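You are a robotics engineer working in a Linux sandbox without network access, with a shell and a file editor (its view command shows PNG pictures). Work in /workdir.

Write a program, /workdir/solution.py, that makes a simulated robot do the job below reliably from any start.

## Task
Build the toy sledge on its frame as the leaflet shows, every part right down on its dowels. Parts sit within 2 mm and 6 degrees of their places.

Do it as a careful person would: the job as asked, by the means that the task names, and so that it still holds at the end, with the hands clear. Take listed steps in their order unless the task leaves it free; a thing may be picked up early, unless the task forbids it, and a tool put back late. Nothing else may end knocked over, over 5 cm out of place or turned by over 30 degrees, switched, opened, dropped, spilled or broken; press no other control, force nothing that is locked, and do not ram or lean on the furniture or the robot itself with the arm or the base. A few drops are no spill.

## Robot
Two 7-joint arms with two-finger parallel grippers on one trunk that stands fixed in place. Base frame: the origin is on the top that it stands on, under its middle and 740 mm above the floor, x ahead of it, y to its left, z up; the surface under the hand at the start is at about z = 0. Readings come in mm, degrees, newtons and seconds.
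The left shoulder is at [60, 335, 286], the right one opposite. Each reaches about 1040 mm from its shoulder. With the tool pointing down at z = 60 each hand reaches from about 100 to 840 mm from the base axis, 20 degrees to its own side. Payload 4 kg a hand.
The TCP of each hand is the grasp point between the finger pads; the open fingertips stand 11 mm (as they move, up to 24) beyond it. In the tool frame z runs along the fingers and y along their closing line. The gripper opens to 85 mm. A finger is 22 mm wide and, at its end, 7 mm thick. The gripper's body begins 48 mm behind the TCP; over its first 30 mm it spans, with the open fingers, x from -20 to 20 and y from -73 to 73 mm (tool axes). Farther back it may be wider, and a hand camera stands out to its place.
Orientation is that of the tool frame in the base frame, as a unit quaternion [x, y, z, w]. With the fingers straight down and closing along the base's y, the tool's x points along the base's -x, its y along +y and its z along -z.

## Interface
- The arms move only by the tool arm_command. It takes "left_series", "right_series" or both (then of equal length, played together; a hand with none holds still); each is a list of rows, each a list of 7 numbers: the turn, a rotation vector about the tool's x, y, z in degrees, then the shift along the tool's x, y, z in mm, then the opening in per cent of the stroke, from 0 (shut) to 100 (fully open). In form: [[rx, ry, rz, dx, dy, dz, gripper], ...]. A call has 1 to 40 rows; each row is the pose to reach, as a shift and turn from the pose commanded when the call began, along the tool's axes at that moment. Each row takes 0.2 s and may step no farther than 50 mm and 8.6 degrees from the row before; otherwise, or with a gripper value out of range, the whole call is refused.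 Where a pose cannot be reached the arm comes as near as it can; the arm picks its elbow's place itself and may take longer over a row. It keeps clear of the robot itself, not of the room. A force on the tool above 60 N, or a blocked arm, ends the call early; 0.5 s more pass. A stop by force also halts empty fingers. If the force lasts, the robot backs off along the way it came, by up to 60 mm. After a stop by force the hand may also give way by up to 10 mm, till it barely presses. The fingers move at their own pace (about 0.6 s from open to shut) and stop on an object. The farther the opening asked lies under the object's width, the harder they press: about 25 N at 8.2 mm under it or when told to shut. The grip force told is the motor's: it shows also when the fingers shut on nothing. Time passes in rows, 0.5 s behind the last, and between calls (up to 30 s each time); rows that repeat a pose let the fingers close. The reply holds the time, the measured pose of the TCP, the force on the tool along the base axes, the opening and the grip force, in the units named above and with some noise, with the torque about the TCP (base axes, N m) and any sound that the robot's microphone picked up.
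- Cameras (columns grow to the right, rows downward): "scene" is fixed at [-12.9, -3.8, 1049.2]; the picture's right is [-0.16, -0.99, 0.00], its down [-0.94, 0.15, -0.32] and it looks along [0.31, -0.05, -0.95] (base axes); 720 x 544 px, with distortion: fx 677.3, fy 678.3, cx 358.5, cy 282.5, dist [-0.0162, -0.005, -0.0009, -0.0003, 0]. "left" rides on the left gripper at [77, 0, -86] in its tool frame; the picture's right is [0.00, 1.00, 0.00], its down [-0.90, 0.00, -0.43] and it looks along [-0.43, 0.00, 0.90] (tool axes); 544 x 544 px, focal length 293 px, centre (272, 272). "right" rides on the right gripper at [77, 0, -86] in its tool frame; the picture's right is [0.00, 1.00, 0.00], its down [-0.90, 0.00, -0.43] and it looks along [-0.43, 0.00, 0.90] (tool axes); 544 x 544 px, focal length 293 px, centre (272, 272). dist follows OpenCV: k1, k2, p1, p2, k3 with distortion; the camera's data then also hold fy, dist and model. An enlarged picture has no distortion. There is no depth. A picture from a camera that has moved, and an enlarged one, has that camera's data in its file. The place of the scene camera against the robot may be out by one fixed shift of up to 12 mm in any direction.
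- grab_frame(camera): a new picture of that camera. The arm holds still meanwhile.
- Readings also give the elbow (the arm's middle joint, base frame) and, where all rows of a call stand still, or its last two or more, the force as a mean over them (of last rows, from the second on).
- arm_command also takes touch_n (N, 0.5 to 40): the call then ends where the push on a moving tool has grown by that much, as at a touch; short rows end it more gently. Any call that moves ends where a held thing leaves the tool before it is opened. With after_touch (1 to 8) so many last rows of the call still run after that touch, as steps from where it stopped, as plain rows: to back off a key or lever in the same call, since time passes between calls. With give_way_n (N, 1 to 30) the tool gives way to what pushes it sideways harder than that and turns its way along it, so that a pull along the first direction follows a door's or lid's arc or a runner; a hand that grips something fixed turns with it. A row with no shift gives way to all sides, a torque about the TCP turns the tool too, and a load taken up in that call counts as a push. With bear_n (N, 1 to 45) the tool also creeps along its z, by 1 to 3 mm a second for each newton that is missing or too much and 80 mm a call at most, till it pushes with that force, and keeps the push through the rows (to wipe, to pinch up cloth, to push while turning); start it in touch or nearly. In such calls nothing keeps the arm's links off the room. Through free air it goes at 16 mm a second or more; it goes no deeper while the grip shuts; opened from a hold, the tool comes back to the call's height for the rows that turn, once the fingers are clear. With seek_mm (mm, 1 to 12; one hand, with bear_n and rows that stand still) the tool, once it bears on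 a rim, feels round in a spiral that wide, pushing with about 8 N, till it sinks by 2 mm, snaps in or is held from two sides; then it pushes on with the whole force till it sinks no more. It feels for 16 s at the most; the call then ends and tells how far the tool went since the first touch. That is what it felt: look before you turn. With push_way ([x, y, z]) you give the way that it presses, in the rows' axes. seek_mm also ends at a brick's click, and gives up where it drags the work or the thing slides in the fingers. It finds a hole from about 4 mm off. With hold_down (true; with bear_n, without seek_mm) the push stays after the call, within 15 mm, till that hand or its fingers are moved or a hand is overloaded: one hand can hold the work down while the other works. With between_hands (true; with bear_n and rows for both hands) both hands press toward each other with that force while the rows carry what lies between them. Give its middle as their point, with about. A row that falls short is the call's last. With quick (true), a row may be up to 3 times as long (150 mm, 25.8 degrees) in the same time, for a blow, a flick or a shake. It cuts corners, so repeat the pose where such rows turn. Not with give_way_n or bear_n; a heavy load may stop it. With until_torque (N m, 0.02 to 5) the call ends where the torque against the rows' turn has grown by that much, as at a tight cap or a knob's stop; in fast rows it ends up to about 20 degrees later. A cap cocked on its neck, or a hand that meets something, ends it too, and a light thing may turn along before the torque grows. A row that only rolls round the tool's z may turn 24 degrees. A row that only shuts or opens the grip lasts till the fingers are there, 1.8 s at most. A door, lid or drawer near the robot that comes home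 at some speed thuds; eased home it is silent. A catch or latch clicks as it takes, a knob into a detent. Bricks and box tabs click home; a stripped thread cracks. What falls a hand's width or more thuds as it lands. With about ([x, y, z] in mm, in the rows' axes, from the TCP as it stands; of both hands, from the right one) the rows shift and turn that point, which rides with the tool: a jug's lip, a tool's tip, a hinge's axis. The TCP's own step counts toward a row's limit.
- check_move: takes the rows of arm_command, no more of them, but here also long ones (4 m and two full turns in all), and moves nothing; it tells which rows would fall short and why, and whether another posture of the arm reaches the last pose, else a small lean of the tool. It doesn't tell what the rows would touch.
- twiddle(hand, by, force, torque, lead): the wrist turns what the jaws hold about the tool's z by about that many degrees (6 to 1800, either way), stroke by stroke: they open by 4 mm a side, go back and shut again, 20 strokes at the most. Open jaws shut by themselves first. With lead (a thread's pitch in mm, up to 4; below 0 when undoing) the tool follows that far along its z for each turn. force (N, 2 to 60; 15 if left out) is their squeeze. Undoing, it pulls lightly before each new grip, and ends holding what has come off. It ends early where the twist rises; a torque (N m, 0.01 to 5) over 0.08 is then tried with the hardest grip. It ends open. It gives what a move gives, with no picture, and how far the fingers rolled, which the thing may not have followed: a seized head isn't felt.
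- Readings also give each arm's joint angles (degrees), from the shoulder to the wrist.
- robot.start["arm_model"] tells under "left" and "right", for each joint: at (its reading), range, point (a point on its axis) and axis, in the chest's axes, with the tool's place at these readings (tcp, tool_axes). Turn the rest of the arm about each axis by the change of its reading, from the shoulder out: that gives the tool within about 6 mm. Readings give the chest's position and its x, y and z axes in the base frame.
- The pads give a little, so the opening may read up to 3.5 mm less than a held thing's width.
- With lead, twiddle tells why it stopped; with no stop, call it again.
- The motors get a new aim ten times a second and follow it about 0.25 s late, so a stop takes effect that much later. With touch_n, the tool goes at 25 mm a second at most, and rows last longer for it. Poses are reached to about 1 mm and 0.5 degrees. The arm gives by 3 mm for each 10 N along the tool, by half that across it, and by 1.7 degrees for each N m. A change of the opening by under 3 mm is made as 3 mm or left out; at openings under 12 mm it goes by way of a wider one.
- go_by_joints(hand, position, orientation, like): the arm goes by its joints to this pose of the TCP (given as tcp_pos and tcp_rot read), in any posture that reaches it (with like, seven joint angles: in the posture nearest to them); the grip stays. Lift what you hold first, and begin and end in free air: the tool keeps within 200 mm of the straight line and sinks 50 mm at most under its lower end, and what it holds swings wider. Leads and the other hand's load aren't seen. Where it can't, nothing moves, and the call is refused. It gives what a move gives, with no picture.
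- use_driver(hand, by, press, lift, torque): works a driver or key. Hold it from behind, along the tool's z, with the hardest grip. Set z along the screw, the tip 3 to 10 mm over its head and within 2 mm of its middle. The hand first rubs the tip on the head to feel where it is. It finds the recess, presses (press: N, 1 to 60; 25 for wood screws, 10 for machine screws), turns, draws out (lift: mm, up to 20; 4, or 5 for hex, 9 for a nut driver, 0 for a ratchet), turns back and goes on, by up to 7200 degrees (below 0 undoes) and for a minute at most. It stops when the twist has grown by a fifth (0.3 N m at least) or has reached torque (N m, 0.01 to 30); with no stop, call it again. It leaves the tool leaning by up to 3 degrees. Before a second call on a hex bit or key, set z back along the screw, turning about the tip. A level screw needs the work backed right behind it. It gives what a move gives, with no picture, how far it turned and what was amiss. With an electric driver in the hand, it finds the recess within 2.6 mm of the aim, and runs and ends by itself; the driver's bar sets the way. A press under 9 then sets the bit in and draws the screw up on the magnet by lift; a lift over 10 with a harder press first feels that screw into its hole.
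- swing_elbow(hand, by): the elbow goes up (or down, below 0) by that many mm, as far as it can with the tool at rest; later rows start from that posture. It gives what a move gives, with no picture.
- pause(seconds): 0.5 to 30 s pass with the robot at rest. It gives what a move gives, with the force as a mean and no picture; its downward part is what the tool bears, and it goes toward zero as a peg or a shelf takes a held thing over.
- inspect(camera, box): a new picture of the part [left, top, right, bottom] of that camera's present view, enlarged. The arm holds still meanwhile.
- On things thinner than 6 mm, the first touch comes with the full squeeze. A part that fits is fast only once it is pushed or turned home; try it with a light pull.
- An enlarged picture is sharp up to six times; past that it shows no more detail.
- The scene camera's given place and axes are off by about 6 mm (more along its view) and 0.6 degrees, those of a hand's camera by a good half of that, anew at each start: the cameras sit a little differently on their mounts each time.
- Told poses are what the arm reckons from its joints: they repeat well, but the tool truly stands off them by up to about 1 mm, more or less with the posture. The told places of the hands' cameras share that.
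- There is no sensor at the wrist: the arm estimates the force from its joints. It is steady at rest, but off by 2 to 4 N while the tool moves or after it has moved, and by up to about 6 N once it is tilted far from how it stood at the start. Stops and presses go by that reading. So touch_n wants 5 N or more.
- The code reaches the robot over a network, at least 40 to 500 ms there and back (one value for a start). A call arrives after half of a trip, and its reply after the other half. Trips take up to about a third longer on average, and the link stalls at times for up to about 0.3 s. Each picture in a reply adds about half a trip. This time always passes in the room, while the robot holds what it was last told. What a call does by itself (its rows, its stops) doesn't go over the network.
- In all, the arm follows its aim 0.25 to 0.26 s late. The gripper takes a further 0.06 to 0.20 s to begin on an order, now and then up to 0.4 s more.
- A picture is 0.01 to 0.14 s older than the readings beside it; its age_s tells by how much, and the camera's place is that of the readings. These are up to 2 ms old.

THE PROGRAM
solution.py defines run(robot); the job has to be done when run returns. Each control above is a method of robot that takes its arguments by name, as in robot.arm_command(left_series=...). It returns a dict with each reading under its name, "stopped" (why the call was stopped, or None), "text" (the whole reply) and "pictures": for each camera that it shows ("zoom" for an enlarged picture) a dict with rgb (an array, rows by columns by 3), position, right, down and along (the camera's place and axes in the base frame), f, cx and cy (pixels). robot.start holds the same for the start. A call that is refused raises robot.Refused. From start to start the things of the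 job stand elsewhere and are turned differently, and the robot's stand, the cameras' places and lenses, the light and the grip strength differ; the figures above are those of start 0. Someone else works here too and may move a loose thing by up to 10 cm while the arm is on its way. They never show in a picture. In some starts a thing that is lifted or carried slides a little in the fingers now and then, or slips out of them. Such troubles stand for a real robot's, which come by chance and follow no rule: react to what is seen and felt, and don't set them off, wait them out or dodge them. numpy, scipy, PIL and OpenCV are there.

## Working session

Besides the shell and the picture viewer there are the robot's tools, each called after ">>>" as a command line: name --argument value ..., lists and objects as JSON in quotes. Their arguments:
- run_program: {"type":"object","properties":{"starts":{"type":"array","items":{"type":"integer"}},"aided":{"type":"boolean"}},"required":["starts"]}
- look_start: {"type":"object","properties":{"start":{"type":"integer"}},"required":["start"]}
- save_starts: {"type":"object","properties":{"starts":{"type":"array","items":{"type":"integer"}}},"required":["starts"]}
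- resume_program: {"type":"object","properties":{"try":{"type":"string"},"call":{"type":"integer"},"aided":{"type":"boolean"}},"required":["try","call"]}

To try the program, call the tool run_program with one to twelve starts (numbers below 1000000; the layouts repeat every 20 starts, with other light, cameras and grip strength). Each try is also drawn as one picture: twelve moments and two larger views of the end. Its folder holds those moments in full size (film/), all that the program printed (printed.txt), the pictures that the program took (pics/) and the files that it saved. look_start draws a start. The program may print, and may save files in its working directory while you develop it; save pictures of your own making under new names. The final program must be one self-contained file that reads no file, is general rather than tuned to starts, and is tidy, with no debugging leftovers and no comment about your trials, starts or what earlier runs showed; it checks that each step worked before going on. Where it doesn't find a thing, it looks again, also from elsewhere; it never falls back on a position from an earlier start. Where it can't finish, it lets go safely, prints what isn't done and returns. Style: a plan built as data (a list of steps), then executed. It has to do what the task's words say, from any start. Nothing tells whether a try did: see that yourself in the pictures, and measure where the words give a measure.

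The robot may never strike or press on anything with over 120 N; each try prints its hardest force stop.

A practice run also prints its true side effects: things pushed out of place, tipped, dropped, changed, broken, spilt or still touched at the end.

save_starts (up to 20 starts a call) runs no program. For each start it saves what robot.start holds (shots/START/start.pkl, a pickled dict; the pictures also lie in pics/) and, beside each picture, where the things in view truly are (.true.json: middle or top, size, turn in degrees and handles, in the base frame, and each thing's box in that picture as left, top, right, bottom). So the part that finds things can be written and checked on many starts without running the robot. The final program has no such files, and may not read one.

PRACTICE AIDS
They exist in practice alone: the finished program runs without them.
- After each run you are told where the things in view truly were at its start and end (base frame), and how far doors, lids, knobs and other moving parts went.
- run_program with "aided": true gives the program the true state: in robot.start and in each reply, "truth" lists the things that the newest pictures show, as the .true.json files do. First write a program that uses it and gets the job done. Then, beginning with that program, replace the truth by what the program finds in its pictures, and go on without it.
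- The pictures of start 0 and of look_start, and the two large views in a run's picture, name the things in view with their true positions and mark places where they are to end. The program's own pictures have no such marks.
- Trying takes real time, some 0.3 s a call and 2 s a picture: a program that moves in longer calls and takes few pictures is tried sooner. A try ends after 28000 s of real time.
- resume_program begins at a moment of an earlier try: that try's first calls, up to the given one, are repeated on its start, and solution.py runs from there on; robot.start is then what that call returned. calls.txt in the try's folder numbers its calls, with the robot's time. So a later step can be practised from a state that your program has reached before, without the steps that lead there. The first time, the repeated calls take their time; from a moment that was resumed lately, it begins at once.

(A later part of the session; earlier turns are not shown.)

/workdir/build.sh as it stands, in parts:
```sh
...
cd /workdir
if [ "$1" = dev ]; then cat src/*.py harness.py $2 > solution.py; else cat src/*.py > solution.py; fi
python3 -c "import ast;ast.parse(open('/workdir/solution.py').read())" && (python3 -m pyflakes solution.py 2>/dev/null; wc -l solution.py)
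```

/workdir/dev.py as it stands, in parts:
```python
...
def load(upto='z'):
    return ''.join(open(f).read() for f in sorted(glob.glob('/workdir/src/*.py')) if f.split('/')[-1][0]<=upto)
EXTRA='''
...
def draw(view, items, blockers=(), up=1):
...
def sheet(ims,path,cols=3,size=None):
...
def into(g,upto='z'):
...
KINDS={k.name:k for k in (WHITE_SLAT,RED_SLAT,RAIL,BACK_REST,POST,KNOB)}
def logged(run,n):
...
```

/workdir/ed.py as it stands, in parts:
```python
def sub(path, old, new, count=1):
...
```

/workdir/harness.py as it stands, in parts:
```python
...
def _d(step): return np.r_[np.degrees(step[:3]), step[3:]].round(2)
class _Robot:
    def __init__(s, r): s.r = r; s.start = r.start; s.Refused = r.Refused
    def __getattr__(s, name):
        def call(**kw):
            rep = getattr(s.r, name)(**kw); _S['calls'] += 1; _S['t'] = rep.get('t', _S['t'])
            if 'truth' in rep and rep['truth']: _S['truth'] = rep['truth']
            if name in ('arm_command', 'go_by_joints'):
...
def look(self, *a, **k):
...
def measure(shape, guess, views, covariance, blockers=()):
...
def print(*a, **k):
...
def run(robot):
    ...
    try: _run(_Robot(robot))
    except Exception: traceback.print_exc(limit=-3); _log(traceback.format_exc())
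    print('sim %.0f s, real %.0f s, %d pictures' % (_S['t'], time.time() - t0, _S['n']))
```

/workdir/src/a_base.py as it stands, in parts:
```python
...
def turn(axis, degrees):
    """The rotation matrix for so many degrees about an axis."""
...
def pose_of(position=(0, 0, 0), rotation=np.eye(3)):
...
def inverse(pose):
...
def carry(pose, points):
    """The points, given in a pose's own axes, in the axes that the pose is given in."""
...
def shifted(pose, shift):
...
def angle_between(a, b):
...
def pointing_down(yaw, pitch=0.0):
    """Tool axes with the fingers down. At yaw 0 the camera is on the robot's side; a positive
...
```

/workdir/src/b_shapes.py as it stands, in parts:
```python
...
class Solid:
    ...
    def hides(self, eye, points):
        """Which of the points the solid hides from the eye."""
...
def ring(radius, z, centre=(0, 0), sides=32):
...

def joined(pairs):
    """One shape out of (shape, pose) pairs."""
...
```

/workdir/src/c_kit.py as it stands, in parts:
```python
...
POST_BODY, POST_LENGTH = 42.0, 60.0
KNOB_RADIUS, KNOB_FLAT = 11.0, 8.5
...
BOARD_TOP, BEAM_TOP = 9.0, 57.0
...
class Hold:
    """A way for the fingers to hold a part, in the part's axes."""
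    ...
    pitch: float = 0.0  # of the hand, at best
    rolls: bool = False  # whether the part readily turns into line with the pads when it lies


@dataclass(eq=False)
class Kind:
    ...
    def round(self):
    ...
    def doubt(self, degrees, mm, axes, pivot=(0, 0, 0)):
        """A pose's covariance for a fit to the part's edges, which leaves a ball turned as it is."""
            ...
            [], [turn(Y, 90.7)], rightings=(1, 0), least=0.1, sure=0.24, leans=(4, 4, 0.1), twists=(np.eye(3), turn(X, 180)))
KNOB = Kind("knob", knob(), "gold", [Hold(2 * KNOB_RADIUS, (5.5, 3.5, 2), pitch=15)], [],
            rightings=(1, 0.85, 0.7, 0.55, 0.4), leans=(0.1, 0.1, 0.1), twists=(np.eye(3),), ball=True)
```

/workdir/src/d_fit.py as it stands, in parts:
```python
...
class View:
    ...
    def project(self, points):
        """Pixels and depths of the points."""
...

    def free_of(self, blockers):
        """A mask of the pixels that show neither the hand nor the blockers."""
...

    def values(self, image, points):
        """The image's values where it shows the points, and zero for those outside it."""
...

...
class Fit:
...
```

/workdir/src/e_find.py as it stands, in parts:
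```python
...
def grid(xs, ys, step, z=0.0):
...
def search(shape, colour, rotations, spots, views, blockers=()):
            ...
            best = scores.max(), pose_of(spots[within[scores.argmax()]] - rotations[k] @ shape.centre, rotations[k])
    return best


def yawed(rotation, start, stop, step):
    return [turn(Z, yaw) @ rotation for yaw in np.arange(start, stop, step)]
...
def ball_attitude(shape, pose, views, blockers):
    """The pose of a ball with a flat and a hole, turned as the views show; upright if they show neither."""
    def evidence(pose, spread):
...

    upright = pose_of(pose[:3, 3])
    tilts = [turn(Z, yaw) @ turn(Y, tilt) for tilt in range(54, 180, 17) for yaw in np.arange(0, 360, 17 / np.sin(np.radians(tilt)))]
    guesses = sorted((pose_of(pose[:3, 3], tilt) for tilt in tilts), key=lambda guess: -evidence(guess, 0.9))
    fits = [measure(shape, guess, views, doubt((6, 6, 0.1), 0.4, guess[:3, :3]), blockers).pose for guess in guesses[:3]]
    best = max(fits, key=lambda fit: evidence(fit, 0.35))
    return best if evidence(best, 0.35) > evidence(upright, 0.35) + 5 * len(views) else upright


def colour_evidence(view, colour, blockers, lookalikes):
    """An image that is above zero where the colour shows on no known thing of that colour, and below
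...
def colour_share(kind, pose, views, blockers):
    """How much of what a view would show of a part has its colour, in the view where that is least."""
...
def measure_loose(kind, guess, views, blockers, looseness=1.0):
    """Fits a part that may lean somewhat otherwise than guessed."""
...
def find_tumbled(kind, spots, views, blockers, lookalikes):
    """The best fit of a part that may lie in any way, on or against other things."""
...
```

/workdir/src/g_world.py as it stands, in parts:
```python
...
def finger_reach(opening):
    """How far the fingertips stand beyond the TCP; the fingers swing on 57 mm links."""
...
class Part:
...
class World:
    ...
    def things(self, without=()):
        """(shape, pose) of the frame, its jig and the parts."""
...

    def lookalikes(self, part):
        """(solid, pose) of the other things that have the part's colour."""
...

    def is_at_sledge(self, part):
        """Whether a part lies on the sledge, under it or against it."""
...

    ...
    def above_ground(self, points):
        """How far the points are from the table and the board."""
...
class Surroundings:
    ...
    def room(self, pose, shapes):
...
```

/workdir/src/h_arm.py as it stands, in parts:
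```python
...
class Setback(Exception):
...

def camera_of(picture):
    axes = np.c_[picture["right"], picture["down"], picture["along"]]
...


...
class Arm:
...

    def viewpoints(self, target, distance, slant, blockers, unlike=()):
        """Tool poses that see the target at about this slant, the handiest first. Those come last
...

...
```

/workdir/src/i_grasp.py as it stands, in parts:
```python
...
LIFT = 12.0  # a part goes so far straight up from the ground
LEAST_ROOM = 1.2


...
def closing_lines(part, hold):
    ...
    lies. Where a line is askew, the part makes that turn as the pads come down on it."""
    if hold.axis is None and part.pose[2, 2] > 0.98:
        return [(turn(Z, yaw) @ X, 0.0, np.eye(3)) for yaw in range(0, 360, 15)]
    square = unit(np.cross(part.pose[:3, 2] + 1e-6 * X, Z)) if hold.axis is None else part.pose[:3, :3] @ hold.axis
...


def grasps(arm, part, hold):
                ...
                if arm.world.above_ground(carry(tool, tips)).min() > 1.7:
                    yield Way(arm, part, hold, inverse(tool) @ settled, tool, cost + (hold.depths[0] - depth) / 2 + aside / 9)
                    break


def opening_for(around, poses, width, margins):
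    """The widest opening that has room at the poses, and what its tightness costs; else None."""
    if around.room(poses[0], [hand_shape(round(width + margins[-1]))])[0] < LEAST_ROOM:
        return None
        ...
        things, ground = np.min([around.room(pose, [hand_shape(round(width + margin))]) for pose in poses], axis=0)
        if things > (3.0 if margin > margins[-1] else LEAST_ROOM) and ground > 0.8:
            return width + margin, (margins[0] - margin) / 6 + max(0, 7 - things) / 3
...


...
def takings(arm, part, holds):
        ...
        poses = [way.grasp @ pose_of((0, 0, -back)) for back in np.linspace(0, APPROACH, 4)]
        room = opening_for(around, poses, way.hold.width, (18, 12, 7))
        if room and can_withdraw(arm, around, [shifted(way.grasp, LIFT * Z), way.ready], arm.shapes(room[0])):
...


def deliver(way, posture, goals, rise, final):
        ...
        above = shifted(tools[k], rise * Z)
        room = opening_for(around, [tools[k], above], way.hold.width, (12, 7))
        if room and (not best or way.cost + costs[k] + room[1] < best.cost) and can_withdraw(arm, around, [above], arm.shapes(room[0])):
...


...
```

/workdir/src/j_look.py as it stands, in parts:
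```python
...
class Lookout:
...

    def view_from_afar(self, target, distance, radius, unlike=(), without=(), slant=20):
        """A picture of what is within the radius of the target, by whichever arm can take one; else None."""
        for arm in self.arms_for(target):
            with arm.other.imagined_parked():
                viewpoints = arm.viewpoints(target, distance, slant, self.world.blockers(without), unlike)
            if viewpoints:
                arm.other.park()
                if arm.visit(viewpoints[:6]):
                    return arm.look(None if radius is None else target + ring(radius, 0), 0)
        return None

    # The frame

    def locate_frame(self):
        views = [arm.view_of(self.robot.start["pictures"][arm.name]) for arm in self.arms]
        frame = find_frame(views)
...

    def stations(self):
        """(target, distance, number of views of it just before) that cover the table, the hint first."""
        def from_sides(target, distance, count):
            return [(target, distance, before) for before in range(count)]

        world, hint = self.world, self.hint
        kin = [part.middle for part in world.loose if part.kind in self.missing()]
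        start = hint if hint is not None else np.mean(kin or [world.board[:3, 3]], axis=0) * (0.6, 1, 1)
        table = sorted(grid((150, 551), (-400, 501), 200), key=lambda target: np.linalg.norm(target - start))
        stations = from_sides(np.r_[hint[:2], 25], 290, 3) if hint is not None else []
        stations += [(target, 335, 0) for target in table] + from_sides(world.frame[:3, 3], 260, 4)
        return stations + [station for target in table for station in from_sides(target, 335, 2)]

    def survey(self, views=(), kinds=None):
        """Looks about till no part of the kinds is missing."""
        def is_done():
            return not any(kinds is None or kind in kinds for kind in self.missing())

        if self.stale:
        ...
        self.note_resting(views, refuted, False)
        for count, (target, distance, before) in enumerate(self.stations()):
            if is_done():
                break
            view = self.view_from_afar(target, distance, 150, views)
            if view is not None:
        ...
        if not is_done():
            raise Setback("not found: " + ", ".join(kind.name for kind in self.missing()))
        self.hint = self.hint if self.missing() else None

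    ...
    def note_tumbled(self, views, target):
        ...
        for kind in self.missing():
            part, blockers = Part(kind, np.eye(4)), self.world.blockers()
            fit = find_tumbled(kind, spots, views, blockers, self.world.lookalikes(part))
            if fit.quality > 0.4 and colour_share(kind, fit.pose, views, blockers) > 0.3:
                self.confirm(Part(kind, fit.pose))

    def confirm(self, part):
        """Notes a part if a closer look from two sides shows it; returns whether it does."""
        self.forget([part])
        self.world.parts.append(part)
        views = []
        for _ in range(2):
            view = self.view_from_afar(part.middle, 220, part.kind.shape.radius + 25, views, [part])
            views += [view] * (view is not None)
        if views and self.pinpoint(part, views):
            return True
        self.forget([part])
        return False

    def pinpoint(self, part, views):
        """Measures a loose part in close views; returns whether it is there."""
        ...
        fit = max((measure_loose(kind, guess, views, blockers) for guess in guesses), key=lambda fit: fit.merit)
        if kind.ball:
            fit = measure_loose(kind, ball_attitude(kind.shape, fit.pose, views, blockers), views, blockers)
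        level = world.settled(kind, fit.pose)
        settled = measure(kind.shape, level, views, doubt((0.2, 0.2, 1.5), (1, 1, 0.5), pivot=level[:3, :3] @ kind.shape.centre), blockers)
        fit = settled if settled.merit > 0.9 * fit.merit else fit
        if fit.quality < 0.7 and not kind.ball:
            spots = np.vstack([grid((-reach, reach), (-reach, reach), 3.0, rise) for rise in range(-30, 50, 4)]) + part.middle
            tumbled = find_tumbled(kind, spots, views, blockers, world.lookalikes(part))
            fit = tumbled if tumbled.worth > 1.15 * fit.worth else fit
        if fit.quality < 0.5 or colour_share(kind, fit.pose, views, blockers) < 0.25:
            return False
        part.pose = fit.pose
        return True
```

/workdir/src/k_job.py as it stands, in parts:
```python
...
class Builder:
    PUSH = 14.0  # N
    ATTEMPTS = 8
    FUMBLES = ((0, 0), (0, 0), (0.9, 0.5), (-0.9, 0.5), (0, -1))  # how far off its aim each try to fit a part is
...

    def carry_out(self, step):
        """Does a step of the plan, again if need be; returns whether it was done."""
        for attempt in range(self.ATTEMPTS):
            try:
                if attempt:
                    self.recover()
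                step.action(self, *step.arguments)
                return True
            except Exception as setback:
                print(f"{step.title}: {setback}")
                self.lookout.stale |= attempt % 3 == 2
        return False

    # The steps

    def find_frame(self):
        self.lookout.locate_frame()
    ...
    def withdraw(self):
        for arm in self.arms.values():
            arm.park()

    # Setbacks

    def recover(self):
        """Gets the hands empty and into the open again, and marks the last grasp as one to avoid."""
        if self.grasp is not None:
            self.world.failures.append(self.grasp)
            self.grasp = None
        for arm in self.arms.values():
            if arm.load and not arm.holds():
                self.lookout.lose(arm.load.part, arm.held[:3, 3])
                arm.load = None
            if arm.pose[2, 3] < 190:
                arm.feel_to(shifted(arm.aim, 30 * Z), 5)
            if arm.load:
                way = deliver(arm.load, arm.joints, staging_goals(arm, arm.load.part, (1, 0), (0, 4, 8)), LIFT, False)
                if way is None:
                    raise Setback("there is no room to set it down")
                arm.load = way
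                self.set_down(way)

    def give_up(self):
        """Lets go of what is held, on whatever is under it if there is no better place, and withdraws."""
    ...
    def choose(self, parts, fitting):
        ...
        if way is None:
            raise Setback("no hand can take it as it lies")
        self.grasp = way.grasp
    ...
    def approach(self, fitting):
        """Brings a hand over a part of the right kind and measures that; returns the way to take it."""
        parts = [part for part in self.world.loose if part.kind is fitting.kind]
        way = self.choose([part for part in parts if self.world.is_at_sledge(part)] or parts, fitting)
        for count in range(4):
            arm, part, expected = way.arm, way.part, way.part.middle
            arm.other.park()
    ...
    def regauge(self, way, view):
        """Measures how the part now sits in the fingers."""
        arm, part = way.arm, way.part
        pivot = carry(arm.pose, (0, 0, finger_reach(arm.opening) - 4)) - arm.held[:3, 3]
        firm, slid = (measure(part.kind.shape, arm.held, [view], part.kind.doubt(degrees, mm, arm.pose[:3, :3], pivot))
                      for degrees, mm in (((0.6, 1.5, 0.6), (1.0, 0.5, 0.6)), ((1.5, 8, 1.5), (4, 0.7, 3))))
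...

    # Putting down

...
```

```bash
cd /workdir; cat > /tmp/e5.py <<'E'
import sys; sys.path.insert(0,'/workdir')
from ed import *
# --- viewpoints
between('src/h_arm.py','    def viewpoints(self','    # Room','''    def viewpoints(self, target, distance, slant, without=(), unlike=()):
        """Tool poses that see the target at about this slant, the handiest first. Those come last
        that would see it from the same side as one of some earlier views."""
        poses = [self.viewpoint(target, distance, pointing_down(yaw, 15 - slant + more)) for yaw in range(0, 360, 30) for more in (0, 18)]
        costs = self.kinematics.effort(self.joints, self.postures(poses)) + np.tile([0, 0.8], 12)
        around, shapes, blockers = self.surroundings(), self.shapes(), self.world.blockers(without)
        for k in np.flatnonzero(np.isfinite(costs)):
            eye = (poses[k] @ self.mount)[:3, 3]
            costs[k] += sum(max(0, min(2 * slant, 65) - angle_between(eye - target, view.eye - target)) / 6 for view in unlike)
            costs[k] += 9 * is_hidden(target, eye, blockers) if min(around.room(poses[k], shapes)) > 10 else np.inf
        return [poses[k] for k in np.argsort(costs)[:np.isfinite(costs).sum()]]

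''')
sub('src/b_shapes.py','''def joined(pairs):''','''def is_hidden(point, eye, blockers):
    return any(solid.hides(carry(inverse(pose), eye), carry(inverse(pose), [point]))[0] for solid, pose in blockers)


def joined(pairs):''')
between('src/j_look.py','    def view_from_afar','    # The frame','''    def view_from_afar(self, target, distance, radius, unlike=(), without=(), slant=20):
        """A picture of what is within the radius of the target, by whichever arm can take one; else None.
        While a part is lost, the fingers stay above any height that it might reach."""
        for arm, (farther, flatter) in itertools.product(self.arms_for(target), ((1, 0), (1.25, 0), (1.2, 20), (1.55, 0), (1.6, 20))):
            with arm.other.imagined_parked():
                viewpoints = arm.viewpoints(target, distance * farther, min(slant + flatter, 60), without, unlike)
            if self.hint is not None:
                viewpoints = [pose for pose in viewpoints if pose[2, 3] - finger_reach(0) > self.world.top_near(pose[:3, 3]) + POST_LENGTH + 5]
            if viewpoints:
                arm.other.park()
                if arm.visit(viewpoints[:4]):
                    return arm.look(None if radius is None else target + ring(radius, 0), 0)
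        return None

''')
between('src/j_look.py','    def stations(self):','    def survey(self','''    def stations(self):
        """(target, distance, slant, number of views of it just before) that cover the table, the hint first."""
        def from_sides(target, distance, slant, count):
            return [(target, distance, slant, before) for before in range(count)]

        world, hint = self.world, self.hint
        kin = [part.middle for part in world.loose if part.kind in self.missing()]
        start = hint if hint is not None else np.mean(kin or [world.board[:3, 3]], axis=0) * (0.6, 1, 1)
        targets = sorted(grid((150, 551), (-400, 501), 200), key=lambda target: np.linalg.norm(target - start))
        table = [(target, 335, 20, 0) for target in targets]
        sledge = from_sides(world.frame[:3, 3] - 20 * Z, 270, 50, 4)
        again = [station for target in targets[:8] for station in from_sides(target, 335, 35, 2)]
        if hint is None:
            return table + sledge + again
        near = from_sides(np.r_[hint[:2], 25], 290, 25, 3)
        return near + (sledge + table if np.linalg.norm(hint - world.frame[:3, 3]) < 220 else table + sledge) + again

''')
sub('src/j_look.py','for count, (target, distance, before) in','for count, (target, distance, slant, before) in')
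sub('src/j_look.py','view = self.view_from_afar(target, distance, 150, views)','view = self.view_from_afar(target, distance, 150, views[len(views) - before:] if before else views[:2], slant=slant)')
sub('src/j_look.py','raise Setback("not found: "','raise Impasse("not found: "')
sub('src/j_look.py','''            part, blockers = Part(kind, np.eye(4)), self.world.blockers()
            fit = find_tumbled(kind, spots, views, blockers, self.world.lookalikes(part))
''','''            blockers = self.world.blockers()
            fit = find_tumbled(kind, spots, views, blockers, self.world.layers(kind.colour))
''')
sub('src/j_look.py','world.lookalikes(part))','world.layers(kind.colour, [part]))')
between('src/j_look.py','    def confirm(self','    def pinpoint(self','''    def confirm(self, part):
        """Notes a part unless a closer look from several sides fails to show it; returns whether it is noted."""
        self.forget([part])
        self.world.parts.append(part)
        views = []
        for _ in range(3 if part.kind.ball else 2):
            view = self.view_from_afar(part.middle, 220, part.kind.shape.radius + 25, views, [part], 35)
            views += [view] * (view is not None)
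        if views and not self.pinpoint(part, views):
            self.forget([part])
        return part in self.world.parts

''')
between('src/j_look.py','        if kind.ball:\n            fit = measure_loose',None,'''        if kind.ball:
            fit = measure_loose(kind, ball_attitude(kind.shape, pose_of(fit.pose[:3, 3], part.pose[:3, :3]), views, blockers), views, blockers)
        level = world.settled(kind, fit.pose)
        settled = measure(kind.shape, level, views, doubt((0.2, 0.2, 1.5), (1, 1, 0.5), pivot=level[:3, :3] @ kind.shape.centre), blockers)
        if settled.merit > 0.9 * fit.merit:
            fit = replace(settled, pose=world.settled(kind, settled.pose))
        if fit.quality < 0.7 and not kind.ball:
            spots = np.vstack([grid((-reach, reach), (-reach, reach), 3.0, rise) for rise in range(-30, 50, 4)]) + part.middle
            tumbled = find_tumbled(kind, spots, views, blockers, world.layers(kind.colour, [part]))
            fit = tumbled if tumbled.worth > 1.15 * fit.worth else fit
        if fit.quality < 0.5 or colour_share(kind, fit.pose, views, blockers) < 0.25 or world.overlap(kind.shape, fit.pose) > 0.15:
            return False
        part.pose = fit.pose
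        return True
''')
between('src/g_world.py','    def lookalikes(self','    def is_at_sledge','''    def layers(self, colour, without=()):
        """(solid, pose, whether it has the colour) of the known things, from the lowest to the highest."""
        coloured = [(part.kind.shape, part.pose, part.kind.colour == colour) for part in self.parts if part not in without]
        wooden = [(shape, pose, colour in ("turned wood", "gold")) for shape, pose in self.things(self.parts)]
        layers = [(solid, pose, alike) for shape, pose, alike in coloured + wooden for solid in shape.solids]
        return sorted(layers, key=lambda layer: carry(layer[1], layer[0].points)[:, 2].max())

    def overlap(self, shape, pose):
        """How much of the shape would be inside the ground, the jig or the sledge."""
        points = carry(pose, shape.centre + shape.filling)
        depths = [other.depth(carry(inverse(place), points)) for other, place in self.things(self.loose)]
        return (np.max(depths + [-self.above_ground(points)], axis=0) > 1.5).mean()

    def top_near(self, point):
        """The height of the highest known thing round the point."""
        corners = np.vstack([carry(pose, shape.cloud) for shape, pose in self.things()])
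        return corners[np.linalg.norm(corners[:, :2] - point[:2], axis=1) < 100, 2].max(initial=BOARD_TOP)

''')
between('src/d_fit.py','    def free_of(self','    def values(self','''    def painted(self, layers):
        """A mask of the pixels that show none of the marked ones among the (solid, pose, mark), each
        of which covers those before it."""
        mask = np.ones(self.rgb.shape[:2], np.float32)
        for solid, pose, mark in layers:
            pixels, depth = self.project(carry(pose, solid.points))
            if depth.max() > 20:
                cv2.fillConvexPoly(mask, cv2.convexHull(np.int32(pixels.clip(-2e4, 2e4).round())), float(not mark))
        return cv2.erode(mask, np.ones((3, 3)))

    def free_of(self, blockers):
        """A mask of the pixels that show neither the hand nor the blockers."""
        return self.painted((solid, pose, True) for solid, pose in self.hand + list(blockers))

''')
sub('src/e_find.py','lookalikes','layers',0)
sub('src/e_find.py','value * cv2.erode(view.free_of(layers), np.ones((3, 3)))','value * cv2.erode(view.painted(layers) * view.free_of([]), np.ones((3, 3)))')
sub('src/e_find.py','turned as the views show; upright if they show neither."""','turned as the views show; as given if they do not tell."""')
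sub('src/e_find.py','''    upright = pose_of(pose[:3, 3])
    tilts =''','''    tilts =''')
sub('src/e_find.py','''    best = max(fits, key=lambda fit: evidence(fit, 0.35))
    return best if evidence(best, 0.35) > evidence(upright, 0.35) + 5 * len(views) else upright
''','''    choices = [(pose, 0), (pose_of(pose[:3, 3]), 2)] + [(fit, 5) for fit in fits]
    return max(choices, key=lambda choice: evidence(choice[0], 0.35) - choice[1] * len(views))[0]
''')
# --- holds
sub('src/c_kit.py','''when it lies
''','''when it lies
    anyhow: bool = False  # whether any level closing line will do
''')
sub('src/c_kit.py','[Hold(2 * KNOB_RADIUS, (5.5, 3.5, 2), pitch=15)], [],','[Hold(2 * KNOB_RADIUS, (5.5, 3.5, 2), pitch=15, anyhow=anyhow) for anyhow in (False, True)], [],')
sub('src/i_grasp.py','''    if hold.axis is None and part.pose[2, 2] > 0.98:
        return [(turn(Z, yaw) @ X, 0.0, np.eye(3))''','''    if hold.anyhow or hold.axis is None and part.pose[2, 2] > 0.98:
        return [(turn(Z, yaw) @ X, 5.0 * hold.anyhow, np.eye(3))''')
sub('src/i_grasp.py','(hold.depths[0] - depth) / 2 + aside / 9)','(hold.depths[0] - depth) / 2 + 2 * (depth < 0) + aside / 9)')
sub('src/i_grasp.py','def opening_for(around, poses, width, margins):','def opening_for(around, poses, width, margins, least):')
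sub('src/i_grasp.py','[0] < LEAST_ROOM:','[0] < least:')
sub('src/i_grasp.py','else LEAST_ROOM)','else least)')
sub('src/i_grasp.py','LEAST_ROOM = 1.2\n','')
sub('src/i_grasp.py','way.hold.width, (18, 12, 7))','way.hold.width, (18, 12, 7), 1.2)')
between('src/i_grasp.py','        room = opening_for(around, [tools[k], above]','    return best\n\n\ndef best_way','''        room = opening_for(around, [tools[k], above], way.hold.width, (12, 7), 0.6)
        if room:
            blind = is_hidden(carry(goals[k][0], way.part.kind.shape.centre), (tools[k] @ arm.mount)[:3, 3], arm.world.blockers([way.part]))
            cost = way.cost + costs[k] + room[1] + 5 * blind
            if (not best or cost < best.cost) and can_withdraw(arm, around, [above], arm.shapes(room[0])):
                best = replace(way, cost=cost, goal=goals[k][0], release=room[0], final=final)
''')
# --- job
sub('src/h_arm.py','''def camera_of(''','''class Impasse(Setback):
    """A setback after everything was tried that could be, so that trying again holds little hope."""


def camera_of(''')
between('src/k_job.py','    def carry_out(self','    # The steps','''    def carry_out(self, step):
        """Does a step of the plan, again if need be; returns whether it was done."""
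        attempts = 0
        while attempts < self.ATTEMPTS:
            try:
                if attempts:
                    self.recover()
                step.action(self, *step.arguments)
                return True
            except Exception as setback:
                print(f"{step.title}: {setback}")
                attempts += 3 if isinstance(setback, Impasse) else 1
                self.lookout.stale |= attempts % 4 == 0
        return False

''')
sub('src/k_job.py','ATTEMPTS = 8','ATTEMPTS = 10')
sub('src/k_job.py','raise Setback("no hand can take it as it lies")','raise Impasse("no hand can take it as it lies")')
between('src/k_job.py','        for arm in self.arms.values():\n            if arm.load and not arm.holds():','    def give_up','''        for arm in self.arms.values():
            way, hint = arm.load, arm.load and arm.held[:3, 3]
            if way and not arm.holds():
                self.lookout.lose(way.part, hint)
                arm.load = None
            if arm.pose[2, 3] < 190:
                arm.feel_to(shifted(arm.aim, 30 * Z), 5)
            if arm.load:
                self.put_aside(way)
            elif way and way.final and np.linalg.norm((way.goal[:3, 3] - hint)[:2]) < 12:
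                self.lookout.confirm(Part(way.part.kind, way.goal))

    def put_aside(self, way):
        """Sets the part down on the board, upright or else as it lay."""
        arm = way.arm
        way.part.pose = way.grasp @ way.grip
        way = deliver(way, arm.joints, staging_goals(arm, way.part, (1, 0), (0, 4, 8, 14)), LIFT, False)
        if way is None:
            raise Impasse("there is no room to set it down")
        arm.load = way
        self.set_down(way)

''')
sub('src/k_job.py','''        parts = [part for part in self.world.loose if part.kind is fitting.kind]
''','''        parts = [part for part in self.world.loose if part.kind is fitting.kind]
        if fitting.kind.ball and not all([self.lookout.confirm(part) for part in parts]):
            raise Setback("one of them is no longer where it was")
''')
between('src/k_job.py','        firm, slid = (measure','    # Putting down','''        blockers = self.world.blockers([part])
        firm, slid = (measure(part.kind.shape, arm.held, [view], part.kind.doubt(degrees, mm, arm.pose[:3, :3], pivot), blockers)
                      for degrees, mm in (((0.6, 1.5, 0.6), (1.0, 0.5, 0.6)), ((1.5, 8, 1.5), (4, 0.7, 3))))
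        fit = Fit(arm.held, 1.0) if firm.seen < 25 else slid if slid.merit > 1.15 * firm.merit else firm
        if fit.quality < 0.3 or not arm.holds():
            raise Setback("it is not to be seen in the fingers")
        part.pose, way.grip = fit.pose, inverse(arm.pose) @ fit.pose

''')
sub('src/k_job.py','''        """Measures how the part now sits in the fingers."""''','''        """Measures how the part now sits in the fingers, unless the sledge hides it."""''')
sub('harness.py','''        def call(**kw):
''','''        def call(**kw):
            if time.time() - _T0 > CAP: raise _Cap()
''')
sub('harness.py','class _Robot:','''_T0 = time.time(); CAP = 2500
class _Cap(BaseException): pass
class _Robot:''')
sub('harness.py','''    except Exception: traceback.print_exc''','''    except _Cap: print('real time cap')
    except Exception: traceback.print_exc''')
E
python3 /tmp/e5.py; ./build.sh dev drops.py; cat > t28.py <<'E'
import dev,sys; dev.into(globals())
# t28 RUN kind x,y,z views.. : pinpoint-like tumbled search
run=sys.argv[1]; kind=KINDS[sys.argv[2]]; hint=np.array(eval(sys.argv[3]),float); ims=[]
for ns in sys.argv[4:]:
    vs=[logged(run,int(n)) for n in ns.split(',')]; v=vs[-1]; w=v.world
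    w.parts=[p for p in w.parts if not (p.kind is kind and p.place is None and np.linalg.norm(p.middle-hint)<60)]
    spots=np.vstack([w.spots(hint,120,5)+h*Z for h in range(5,135,6)])
    t=time.time(); f=find_tumbled(kind,spots,vs,w.blockers(),w.layers(kind.colour))
    print(ns,'%.1f s'%(time.time()-t),f.pose is not None and (carry(f.pose,kind.shape.centre),f.pose[:3,2],colour_share(kind,f.pose,vs,w.blockers()),w.overlap(kind.shape,f.pose)),'q %.2f seen %d merit %d'%(f.quality,f.seen,f.merit))
    if f.pose is not None: ims.append(draw(v,[(kind.shape,f.pose)],w.blockers()))
    e=colour_evidence(v,kind.colour,w.blockers(),w.layers(kind.colour)); ims.append(cv2.cvtColor(np.uint8(127+127*e),cv2.COLOR_GRAY2BGR))
sheet(ims,'tmp/v.png',min(4,len(ims)),size=400)
E
grep -E "look" runs/013_start1/dev.txt | awk '$1>503 && $1<560' | tr '\n' ';' | sed 's/  */ /g'
```

```text
2323 solution.py
 507.8 c222 look 63 r f=488; 514.6 c224 look 64 r f=490; 519.5 c226 look 65 r f=1014; 526.3 c228 look 66 r f=1020; 544.6 c230 look 67 r f=490;
```

```bash
cd /workdir; ls; wc -l src/*.py; cat build.sh; cat drops.py
```

```text
build.sh
bundle.py
dev.py
drops.py
ed.py
exp.py
harness.py
lg.sh
pics
runs
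shots
solution.py
src
start0
t1.py
t10.py
t11.py
t12.py
t13.py
t14.py
t15.py
t16.py
t17.py
t18.py
t19.py
t2.py
t20.py
t21.py
t22.py
t23.py
t24.py
t25.py
t26.py
t27.py
t28.py
t3.py
t4.py
t5.py
t6.py
t7.py
t8.py
t9.py
tmp
truth.py
    95 src/a_base.py
   114 src/b_shapes.py
   138 src/c_kit.py
   289 src/d_fit.py
   216 src/e_find.py
    84 src/f_kin.py
   186 src/g_world.py
   358 src/h_arm.py
   179 src/i_grasp.py
   224 src/j_look.py
   329 src/k_job.py
  2212 total
#!/bin/sh
# ./build.sh [dev]
cd /workdir
if [ "$1" = dev ]; then cat src/*.py harness.py $2 > solution.py; else cat src/*.py > solution.py; fi
python3 -c "import ast;ast.parse(open('/workdir/solution.py').read())" && (python3 -m pyflakes solution.py 2>/dev/null; wc -l solution.py)

# ---- dev: let go of parts on purpose, to practise finding them again ----
_build_in = Builder.build_in; _dropped = set(); _rng = None
def _drop_build_in(self, way, fitting):
    global _rng
    if _rng is None: _rng = np.random.default_rng(int(abs(self.world.frame[0, 3] + self.arms['left'].robot.start['left_tcp_pos'][0]) * 100))
    if fitting not in _dropped:
        _dropped.add(fitting)
        if _rng.random() < DROP_P[fitting.kind.name]:
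            arm = way.arm; seat = way.goal @ inverse(way.grip)
            back = unit((arm.pose[:3, 3] - seat[:3, 3]) * (1, 1, 0)); d = _rng.choice([0, 1]) * _rng.uniform(5, 110)
            off = back * d + np.r_[_rng.normal(size=2) * 1.5, fitting.rise + _rng.uniform(2, 14) + (25 if d else 0)]
            arm.visit([shifted(seat, off + k * 25 * Z) for k in range(3)]) or arm.travel(shifted(seat, (fitting.rise + 12) * Z))
            arm.grip(way.hold.width + 5); arm.move(shifted(arm.aim, 30 * Z)); arm.grip(0)
            raise Setback('DROP %s d=%.0f' % (fitting.kind.name, d))
    return _build_in(self, way, fitting)
Builder.build_in = _drop_build_in
DROP_P = {'white slat': 0.2, 'red slat': 0.3, 'post': 0.5, 'side rail': 0.5, 'back rest': 0.7, 'knob': 0.7}
```

```bash
cd /workdir; cat src/k_job.py
```

```text
# ----------------------------------------------------------------------------------------------
# Building
# ----------------------------------------------------------------------------------------------

@dataclass(eq=False)
class Fitting:
    """A part's place on the sledge, in the frame's axes, and how deep the dowels enter it there."""
    kind: Kind
    position: tuple
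    depth: float
    yaw: float = 0.0

    @property
    def place(self):
        return pose_of(self.position, turn(Z, self.yaw))

    @property
    def rise(self):
        return self.depth + HOVER


class Builder:
    PUSH = 14.0  # N
    ATTEMPTS = 10
    FUMBLES = ((0, 0), (0, 0), (0.9, 0.5), (-0.9, 0.5), (0, -1))  # how far off its aim each try to fit a part is
    PROUD = 1.2  # a part that stands higher than this is not right down

    def __init__(self, robot, kit):
        self.world = World()
        self.arms = {name: Arm(robot, name, self.world) for name in ("right", "left")}
        self.arms["right"].other, self.arms["left"].other = self.arms["left"], self.arms["right"]
        self.lookout = Lookout(robot, self.world, list(self.arms.values()), kit)
        self.grasp = None  # the one last chosen

    def carry_out(self, step):
        """Does a step of the plan, again if need be; returns whether it was done."""
        attempts = 0
        while attempts < self.ATTEMPTS:
            try:
                if attempts:
                    self.recover()
                step.action(self, *step.arguments)
                return True
            except Exception as setback:
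                print(f"{step.title}: {setback}")
                attempts += 3 if isinstance(setback, Impasse) else 1
                self.lookout.stale |= attempts % 4 == 0
        return False

    # The steps

    def find_frame(self):
        self.lookout.locate_frame()

    def calibrate(self, name):
        self.lookout.calibrate(self.arms[name])

    def find_parts(self):
        self.lookout.map_table()

    def fit(self, fitting):
        """Builds one part in, by way of the board if it has to be turned first."""
        for _ in range(4):
            if self.filling(fitting):
                return self.check(fitting)
            self.lookout.survey(kinds=[fitting.kind])
            way = self.approach(fitting)
            self.take(way)
            if way.final:
                self.build_in(way, fitting)
            else:
                self.set_down(way)
        raise Setback("it is not upright yet")

    def withdraw(self):
        for arm in self.arms.values():
            arm.park()

    # Setbacks

    def recover(self):
        """Gets the hands empty and into the open again, and marks the last grasp as one to avoid."""
        if self.grasp is not None:
            self.world.failures.append(self.grasp)
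            self.grasp = None
        for arm in self.arms.values():
            way, hint = arm.load, arm.load and arm.held[:3, 3]
            if way and not arm.holds():
                self.lookout.lose(way.part, hint)
                arm.load = None
            if arm.pose[2, 3] < 190:
                arm.feel_to(shifted(arm.aim, 30 * Z), 5)
            if arm.load:
                self.put_aside(way)
            elif way and way.final and np.linalg.norm((way.goal[:3, 3] - hint)[:2]) < 12:
                self.lookout.confirm(Part(way.part.kind, way.goal))

    def put_aside(self, way):
        """Sets the part down on the board, upright or else as it lay."""
        arm = way.arm
        way.part.pose = way.grasp @ way.grip
        way = deliver(way, arm.joints, staging_goals(arm, way.part, (1, 0), (0, 4, 8, 14)), LIFT, False)
        if way is None:
            raise Impasse("there is no room to set it down")
        arm.load = way
        self.set_down(way)

    def give_up(self):
        """Lets go of what is held, on whatever is under it if there is no better place, and withdraws."""
        with contextlib.suppress(Setback):
            self.recover()
        for arm in self.arms.values():
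            with contextlib.suppress(Setback):
                if arm.load:
                    arm.feel_to(shifted(arm.aim, -arm.pose[2, 3] * Z), 5)
                    self.release(arm.load)
                arm.park()

    # Taking

    def choose(self, parts, fitting):
        """The way to take one of the parts. If there seems to be none, it looks at them more closely."""
        arms = list(self.arms.values())
        way = choose_way(arms, parts, fitting.place, fitting.rise)
        if way is None:
            way = choose_way(arms, [part for part in parts if self.lookout.confirm(part)], fitting.place, fitting.rise)
        if way is None:
            raise Impasse("no hand can take it as it lies")
        self.grasp = way.grasp
        return way

    def approach(self, fitting):
        """Brings a hand over a part of the right kind and measures that; returns the way to take it."""
        parts = [part for part in self.world.loose if part.kind is fitting.kind]
        if fitting.kind.ball and not all([self.lookout.confirm(part) for part in parts]):
            raise Setback("one of them is no longer where it was")
        way = self.choose([part for part in parts if self.world.is_at_sledge(part)] or parts, fitting)
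        for count in range(4):
            arm, part, expected = way.arm, way.part, way.part.middle
            arm.other.park()
            views = []
            if arm.visit([way.ready @ pose_of((0, y, -back)) for back in (45, 20) for y in (55, -55)], way.opening):
                views.append(arm.look(part.corners, 22))
            arm.travel(way.ready, way.opening, [way.grasp])
            views.append(arm.look(part.corners, 22))
            if not self.lookout.pinpoint(part, views):
                self.lookout.lose(part, expected)
                raise Setback("it is no longer where it was")
            way = self.choose([part], fitting)
            in_place = count > 1 or way.arm is arm and np.less(gap_between(arm.pose, way.ready), (35, 50)).all()
            if in_place and np.linalg.norm(part.middle - expected) < 15:
                return way
        raise Setback("it does not look the same twice")

    def take(self, way):
        arm, part = way.arm, way.part
        arm.other.park()
        arm.travel(way.grasp @ pose_of((0, 0, 15 - APPROACH)), way.opening, [way.grasp])
        if arm.feel_to(way.grasp, 5) > 3:
            self.lookout.stale = True
            arm.move(way.ready)
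            raise Setback("the fingers met something on their way down")
        arm.grip(0)
        way.grip = shifted(way.grip, (inverse(arm.pose) @ way.grasp)[:3, 3] * (1, 0, 1))
        arm.load = way
        if not arm.holds():
            arm.load = None
            self.lookout.lose(part, part.middle)
            arm.grip(max(way.opening, arm.opening + 8))
            arm.move(way.ready)
            raise Setback("the fingers did not close on it")
        on_sledge = part.corners[:, 2].min() > BEAM_TOP - 5
        arm.move(shifted(arm.aim, (LIFT + 14 * on_sledge) * Z), stride=8)

    def regauge(self, way, view):
        """Measures how the part now sits in the fingers, unless the sledge hides it."""
        arm, part = way.arm, way.part
        pivot = carry(arm.pose, (0, 0, finger_reach(arm.opening) - 4)) - arm.held[:3, 3]
        blockers = self.world.blockers([part])
        firm, slid = (measure(part.kind.shape, arm.held, [view], part.kind.doubt(degrees, mm, arm.pose[:3, :3], pivot), blockers)
                      for degrees, mm in (((0.6, 1.5, 0.6), (1.0, 0.5, 0.6)), ((1.5, 8, 1.5), (4, 0.7, 3))))
        fit = Fit(arm.held, 1.0) if firm.seen < 25 else slid if slid.merit > 1.15 * firm.merit else firm
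        if fit.quality < 0.3 or not arm.holds():
            raise Setback("it is not to be seen in the fingers")
        part.pose, way.grip = fit.pose, inverse(arm.pose) @ fit.pose

    # Putting down

    def release(self, way):
        arm = way.arm
        arm.grip(way.release)
        arm.load = None
        arm.move(arm.aim @ pose_of((0, 0, -APPROACH)), stride=12)

    def set_down(self, way):
        arm, part = way.arm, way.part
        tool = way.goal @ inverse(way.grip)
        arm.travel(shifted(tool, (LIFT + 8) * Z), then=[tool])
        with contextlib.suppress(Setback):
            self.regauge(way, arm.look(carry(arm.held, part.kind.shape.corners)))
        tool = part.kind.nearest_likeness(way.goal, arm.held) @ inverse(way.grip)
        arm.move(shifted(tool, 8 * Z))
        arm.feel_to(shifted(tool, -2 * Z), 1.5)
        part.pose = arm.held
        self.release(way)

    def filling(self, fitting):
        """The part that is built in at the fitting's place, if any."""
        return next((part for part in self.world.built if gap_between(part.place, fitting.place)[0] < 1), None)

    def sight(self, way, fitting):
        """Measures the part in the fingers and the sledge; returns the tool's pose with the part right down."""
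        arm, part, world = way.arm, way.part, self.world
        view = arm.look(np.vstack([carry(arm.held, part.kind.shape.corners), carry(world.frame, FRAME.corners)]), 8)
        self.regauge(way, view)
        self.lookout.regauge_frame(view, part)
        return part.kind.nearest_likeness(world.frame @ fitting.place, part.pose) @ inverse(way.grip)

    def line_up(self, way, fitting):
        """Brings the part over its dowels; returns the tool's pose with the part right down."""
        arm = way.arm
        for _ in range(4):
            seat = self.sight(way, fitting)
            hover = shifted(seat, fitting.rise * Z)
            if np.less(gap_between(arm.pose, hover), (3, 1.5)).all():
                break
            arm.move(hover, stride=8)
        if arm.surroundings().room(seat, [hand_shape(round(arm.opening))])[0] < 0:
            raise Setback("it has slid too far in the fingers")
        return seat

    def lower(self, way, fitting, seat):
        """Lowers the part to the tips of its dowels, then onto them; returns whether they entered it."""
        arm = way.arm
        for height in (4, 2.5):
            arm.move(shifted(seat, (fitting.depth + height) * Z))
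        arm.feel_to(shifted(seat, -2 * Z))
        return arm.pose[2, 3] - seat[2, 3] < fitting.depth - 3

    def press(self, arm):
        """Pushes down till nothing gives any more, then takes the push off."""
        give = self.PUSH * (0.15 + 0.15 * arm.pose[2, 2] ** 2)
        for _ in range(6):
            level = arm.pose[2, 3]
            arm.command(between(arm.aim, shifted(arm.aim, (level - give - arm.aim[2, 3]) * Z), 2))
            if level - arm.pose[2, 3] < give / 2:
                break
        arm.command([shifted(arm.aim, (arm.pose[2, 3] + 0.2 - arm.aim[2, 3]) * Z)])

    def build_in(self, way, fitting):
        arm, part, world = way.arm, way.part, self.world
        seat = way.goal @ inverse(way.grip)
        arm.travel(shifted(seat, (fitting.rise + 12) * Z), then=[seat])
        for fumble in self.FUMBLES:
            seat = self.line_up(way, fitting)
            if self.lower(way, fitting, shifted(seat, (*fumble, 0))):
                self.press(arm)
                seat = self.sight(way, fitting)
                if np.less(gap_between(arm.pose, seat), (4, 2.5)).all():
                    part.pose = seat @ way.grip
                    part.place = inverse(world.frame) @ part.pose
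                    return self.release(way)
            arm.move(shifted(arm.aim, (seat[2, 3] + fitting.rise - arm.aim[2, 3]) * Z), stride=5)
        raise Setback("it does not go onto its dowels")

    def check(self, fitting):
        """Makes sure that the part is right down, and presses it again if it is not."""
        part = self.filling(fitting)
        for presses_left in (2, 1, 0):
            pose = self.lookout.review(part)
            if pose is None:
                self.lookout.lose(part, part.middle)
                raise Setback("it is not on its dowels")
            holes = part.kind.shape.hole_centres
            if (carry(pose, holes) - carry(part.pose, holes))[:, 2].max() < self.PROUD:
                return
            if presses_left:
                self.press_again(carry(pose, part.kind.shape.corners))
        part.pose, part.place = pose, None
        raise Setback("it does not go right down")

    def press_again(self, corners):
        """Presses with shut fingers on the top of what has these corners."""
        top = np.r_[(corners.min(0) + corners.max(0))[:2] / 2, corners[:, 2].max()]
        arm = self.lookout.arms_for(top)[0]
        tools = [pose_of(top + (finger_reach(0) + 14) * Z, pointing_down(yaw)) for yaw in range(0, 360, 30)]
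        if arm.visit(sorted(tools, key=lambda tool: gap_between(arm.pose, tool)[1]), 0):
            arm.feel_to(shifted(arm.aim, -18 * Z))
            self.press(arm)
            arm.move(shifted(arm.aim, 40 * Z), stride=12)


# ----------------------------------------------------------------------------------------------
# The plan, in the leaflet's order
# ----------------------------------------------------------------------------------------------

Step = namedtuple("Step", "title action arguments", defaults=[()])

RAIL_LEVEL = BAR + POST_BODY + BAR / 2
SIDES = {"left": DOWEL_Y, "right": -DOWEL_Y}
ENDS = {"rear": -DOWEL_X, "front": DOWEL_X}
FITTINGS = {
    "middle slat": Fitting(WHITE_SLAT, (0, 0, BAR / 2), 9),
    **{f"{side} slat": Fitting(RED_SLAT, (0, y, BAR / 2), 20) for side, y in SIDES.items()},
    **{f"{end} {side} post": Fitting(POST, (x, y, BAR), 11) for end, x in ENDS.items() for side, y in SIDES.items()},
    **{f"{side} rail": Fitting(RAIL, (0, y, RAIL_LEVEL), 18) for side, y in SIDES.items()},
    "back rest": Fitting(BACK_REST, (ENDS["rear"], 0, RAIL_LEVEL + BAR), 9, yaw=90),
    **{f"{side} knob": Fitting(KNOB, (ENDS["front"], y, RAIL_LEVEL + BAR / 2 + KNOB_FLAT), 9) for side, y in SIDES.items()},
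}
PLAN = [
    Step("find the frame", Builder.find_frame),
    Step("calibrate the left camera", Builder.calibrate, ("left",)),
    Step("calibrate the right camera", Builder.calibrate, ("right",)),
    Step("find the parts", Builder.find_parts),
    *(Step(f"fit the {name}", Builder.fit, (fitting,)) for name, fitting in FITTINGS.items()),
    Step("take the hands clear", Builder.withdraw),
]


def run(robot):
    builder = Builder(robot, Counter(fitting.kind for fitting in FITTINGS.values()))
    for number, step in enumerate(PLAN):
        if not builder.carry_out(step):
            builder.give_up()
            print("Not done: " + "; ".join(step.title for step in PLAN[number:]))
            return
    print("The sledge is built.")
```

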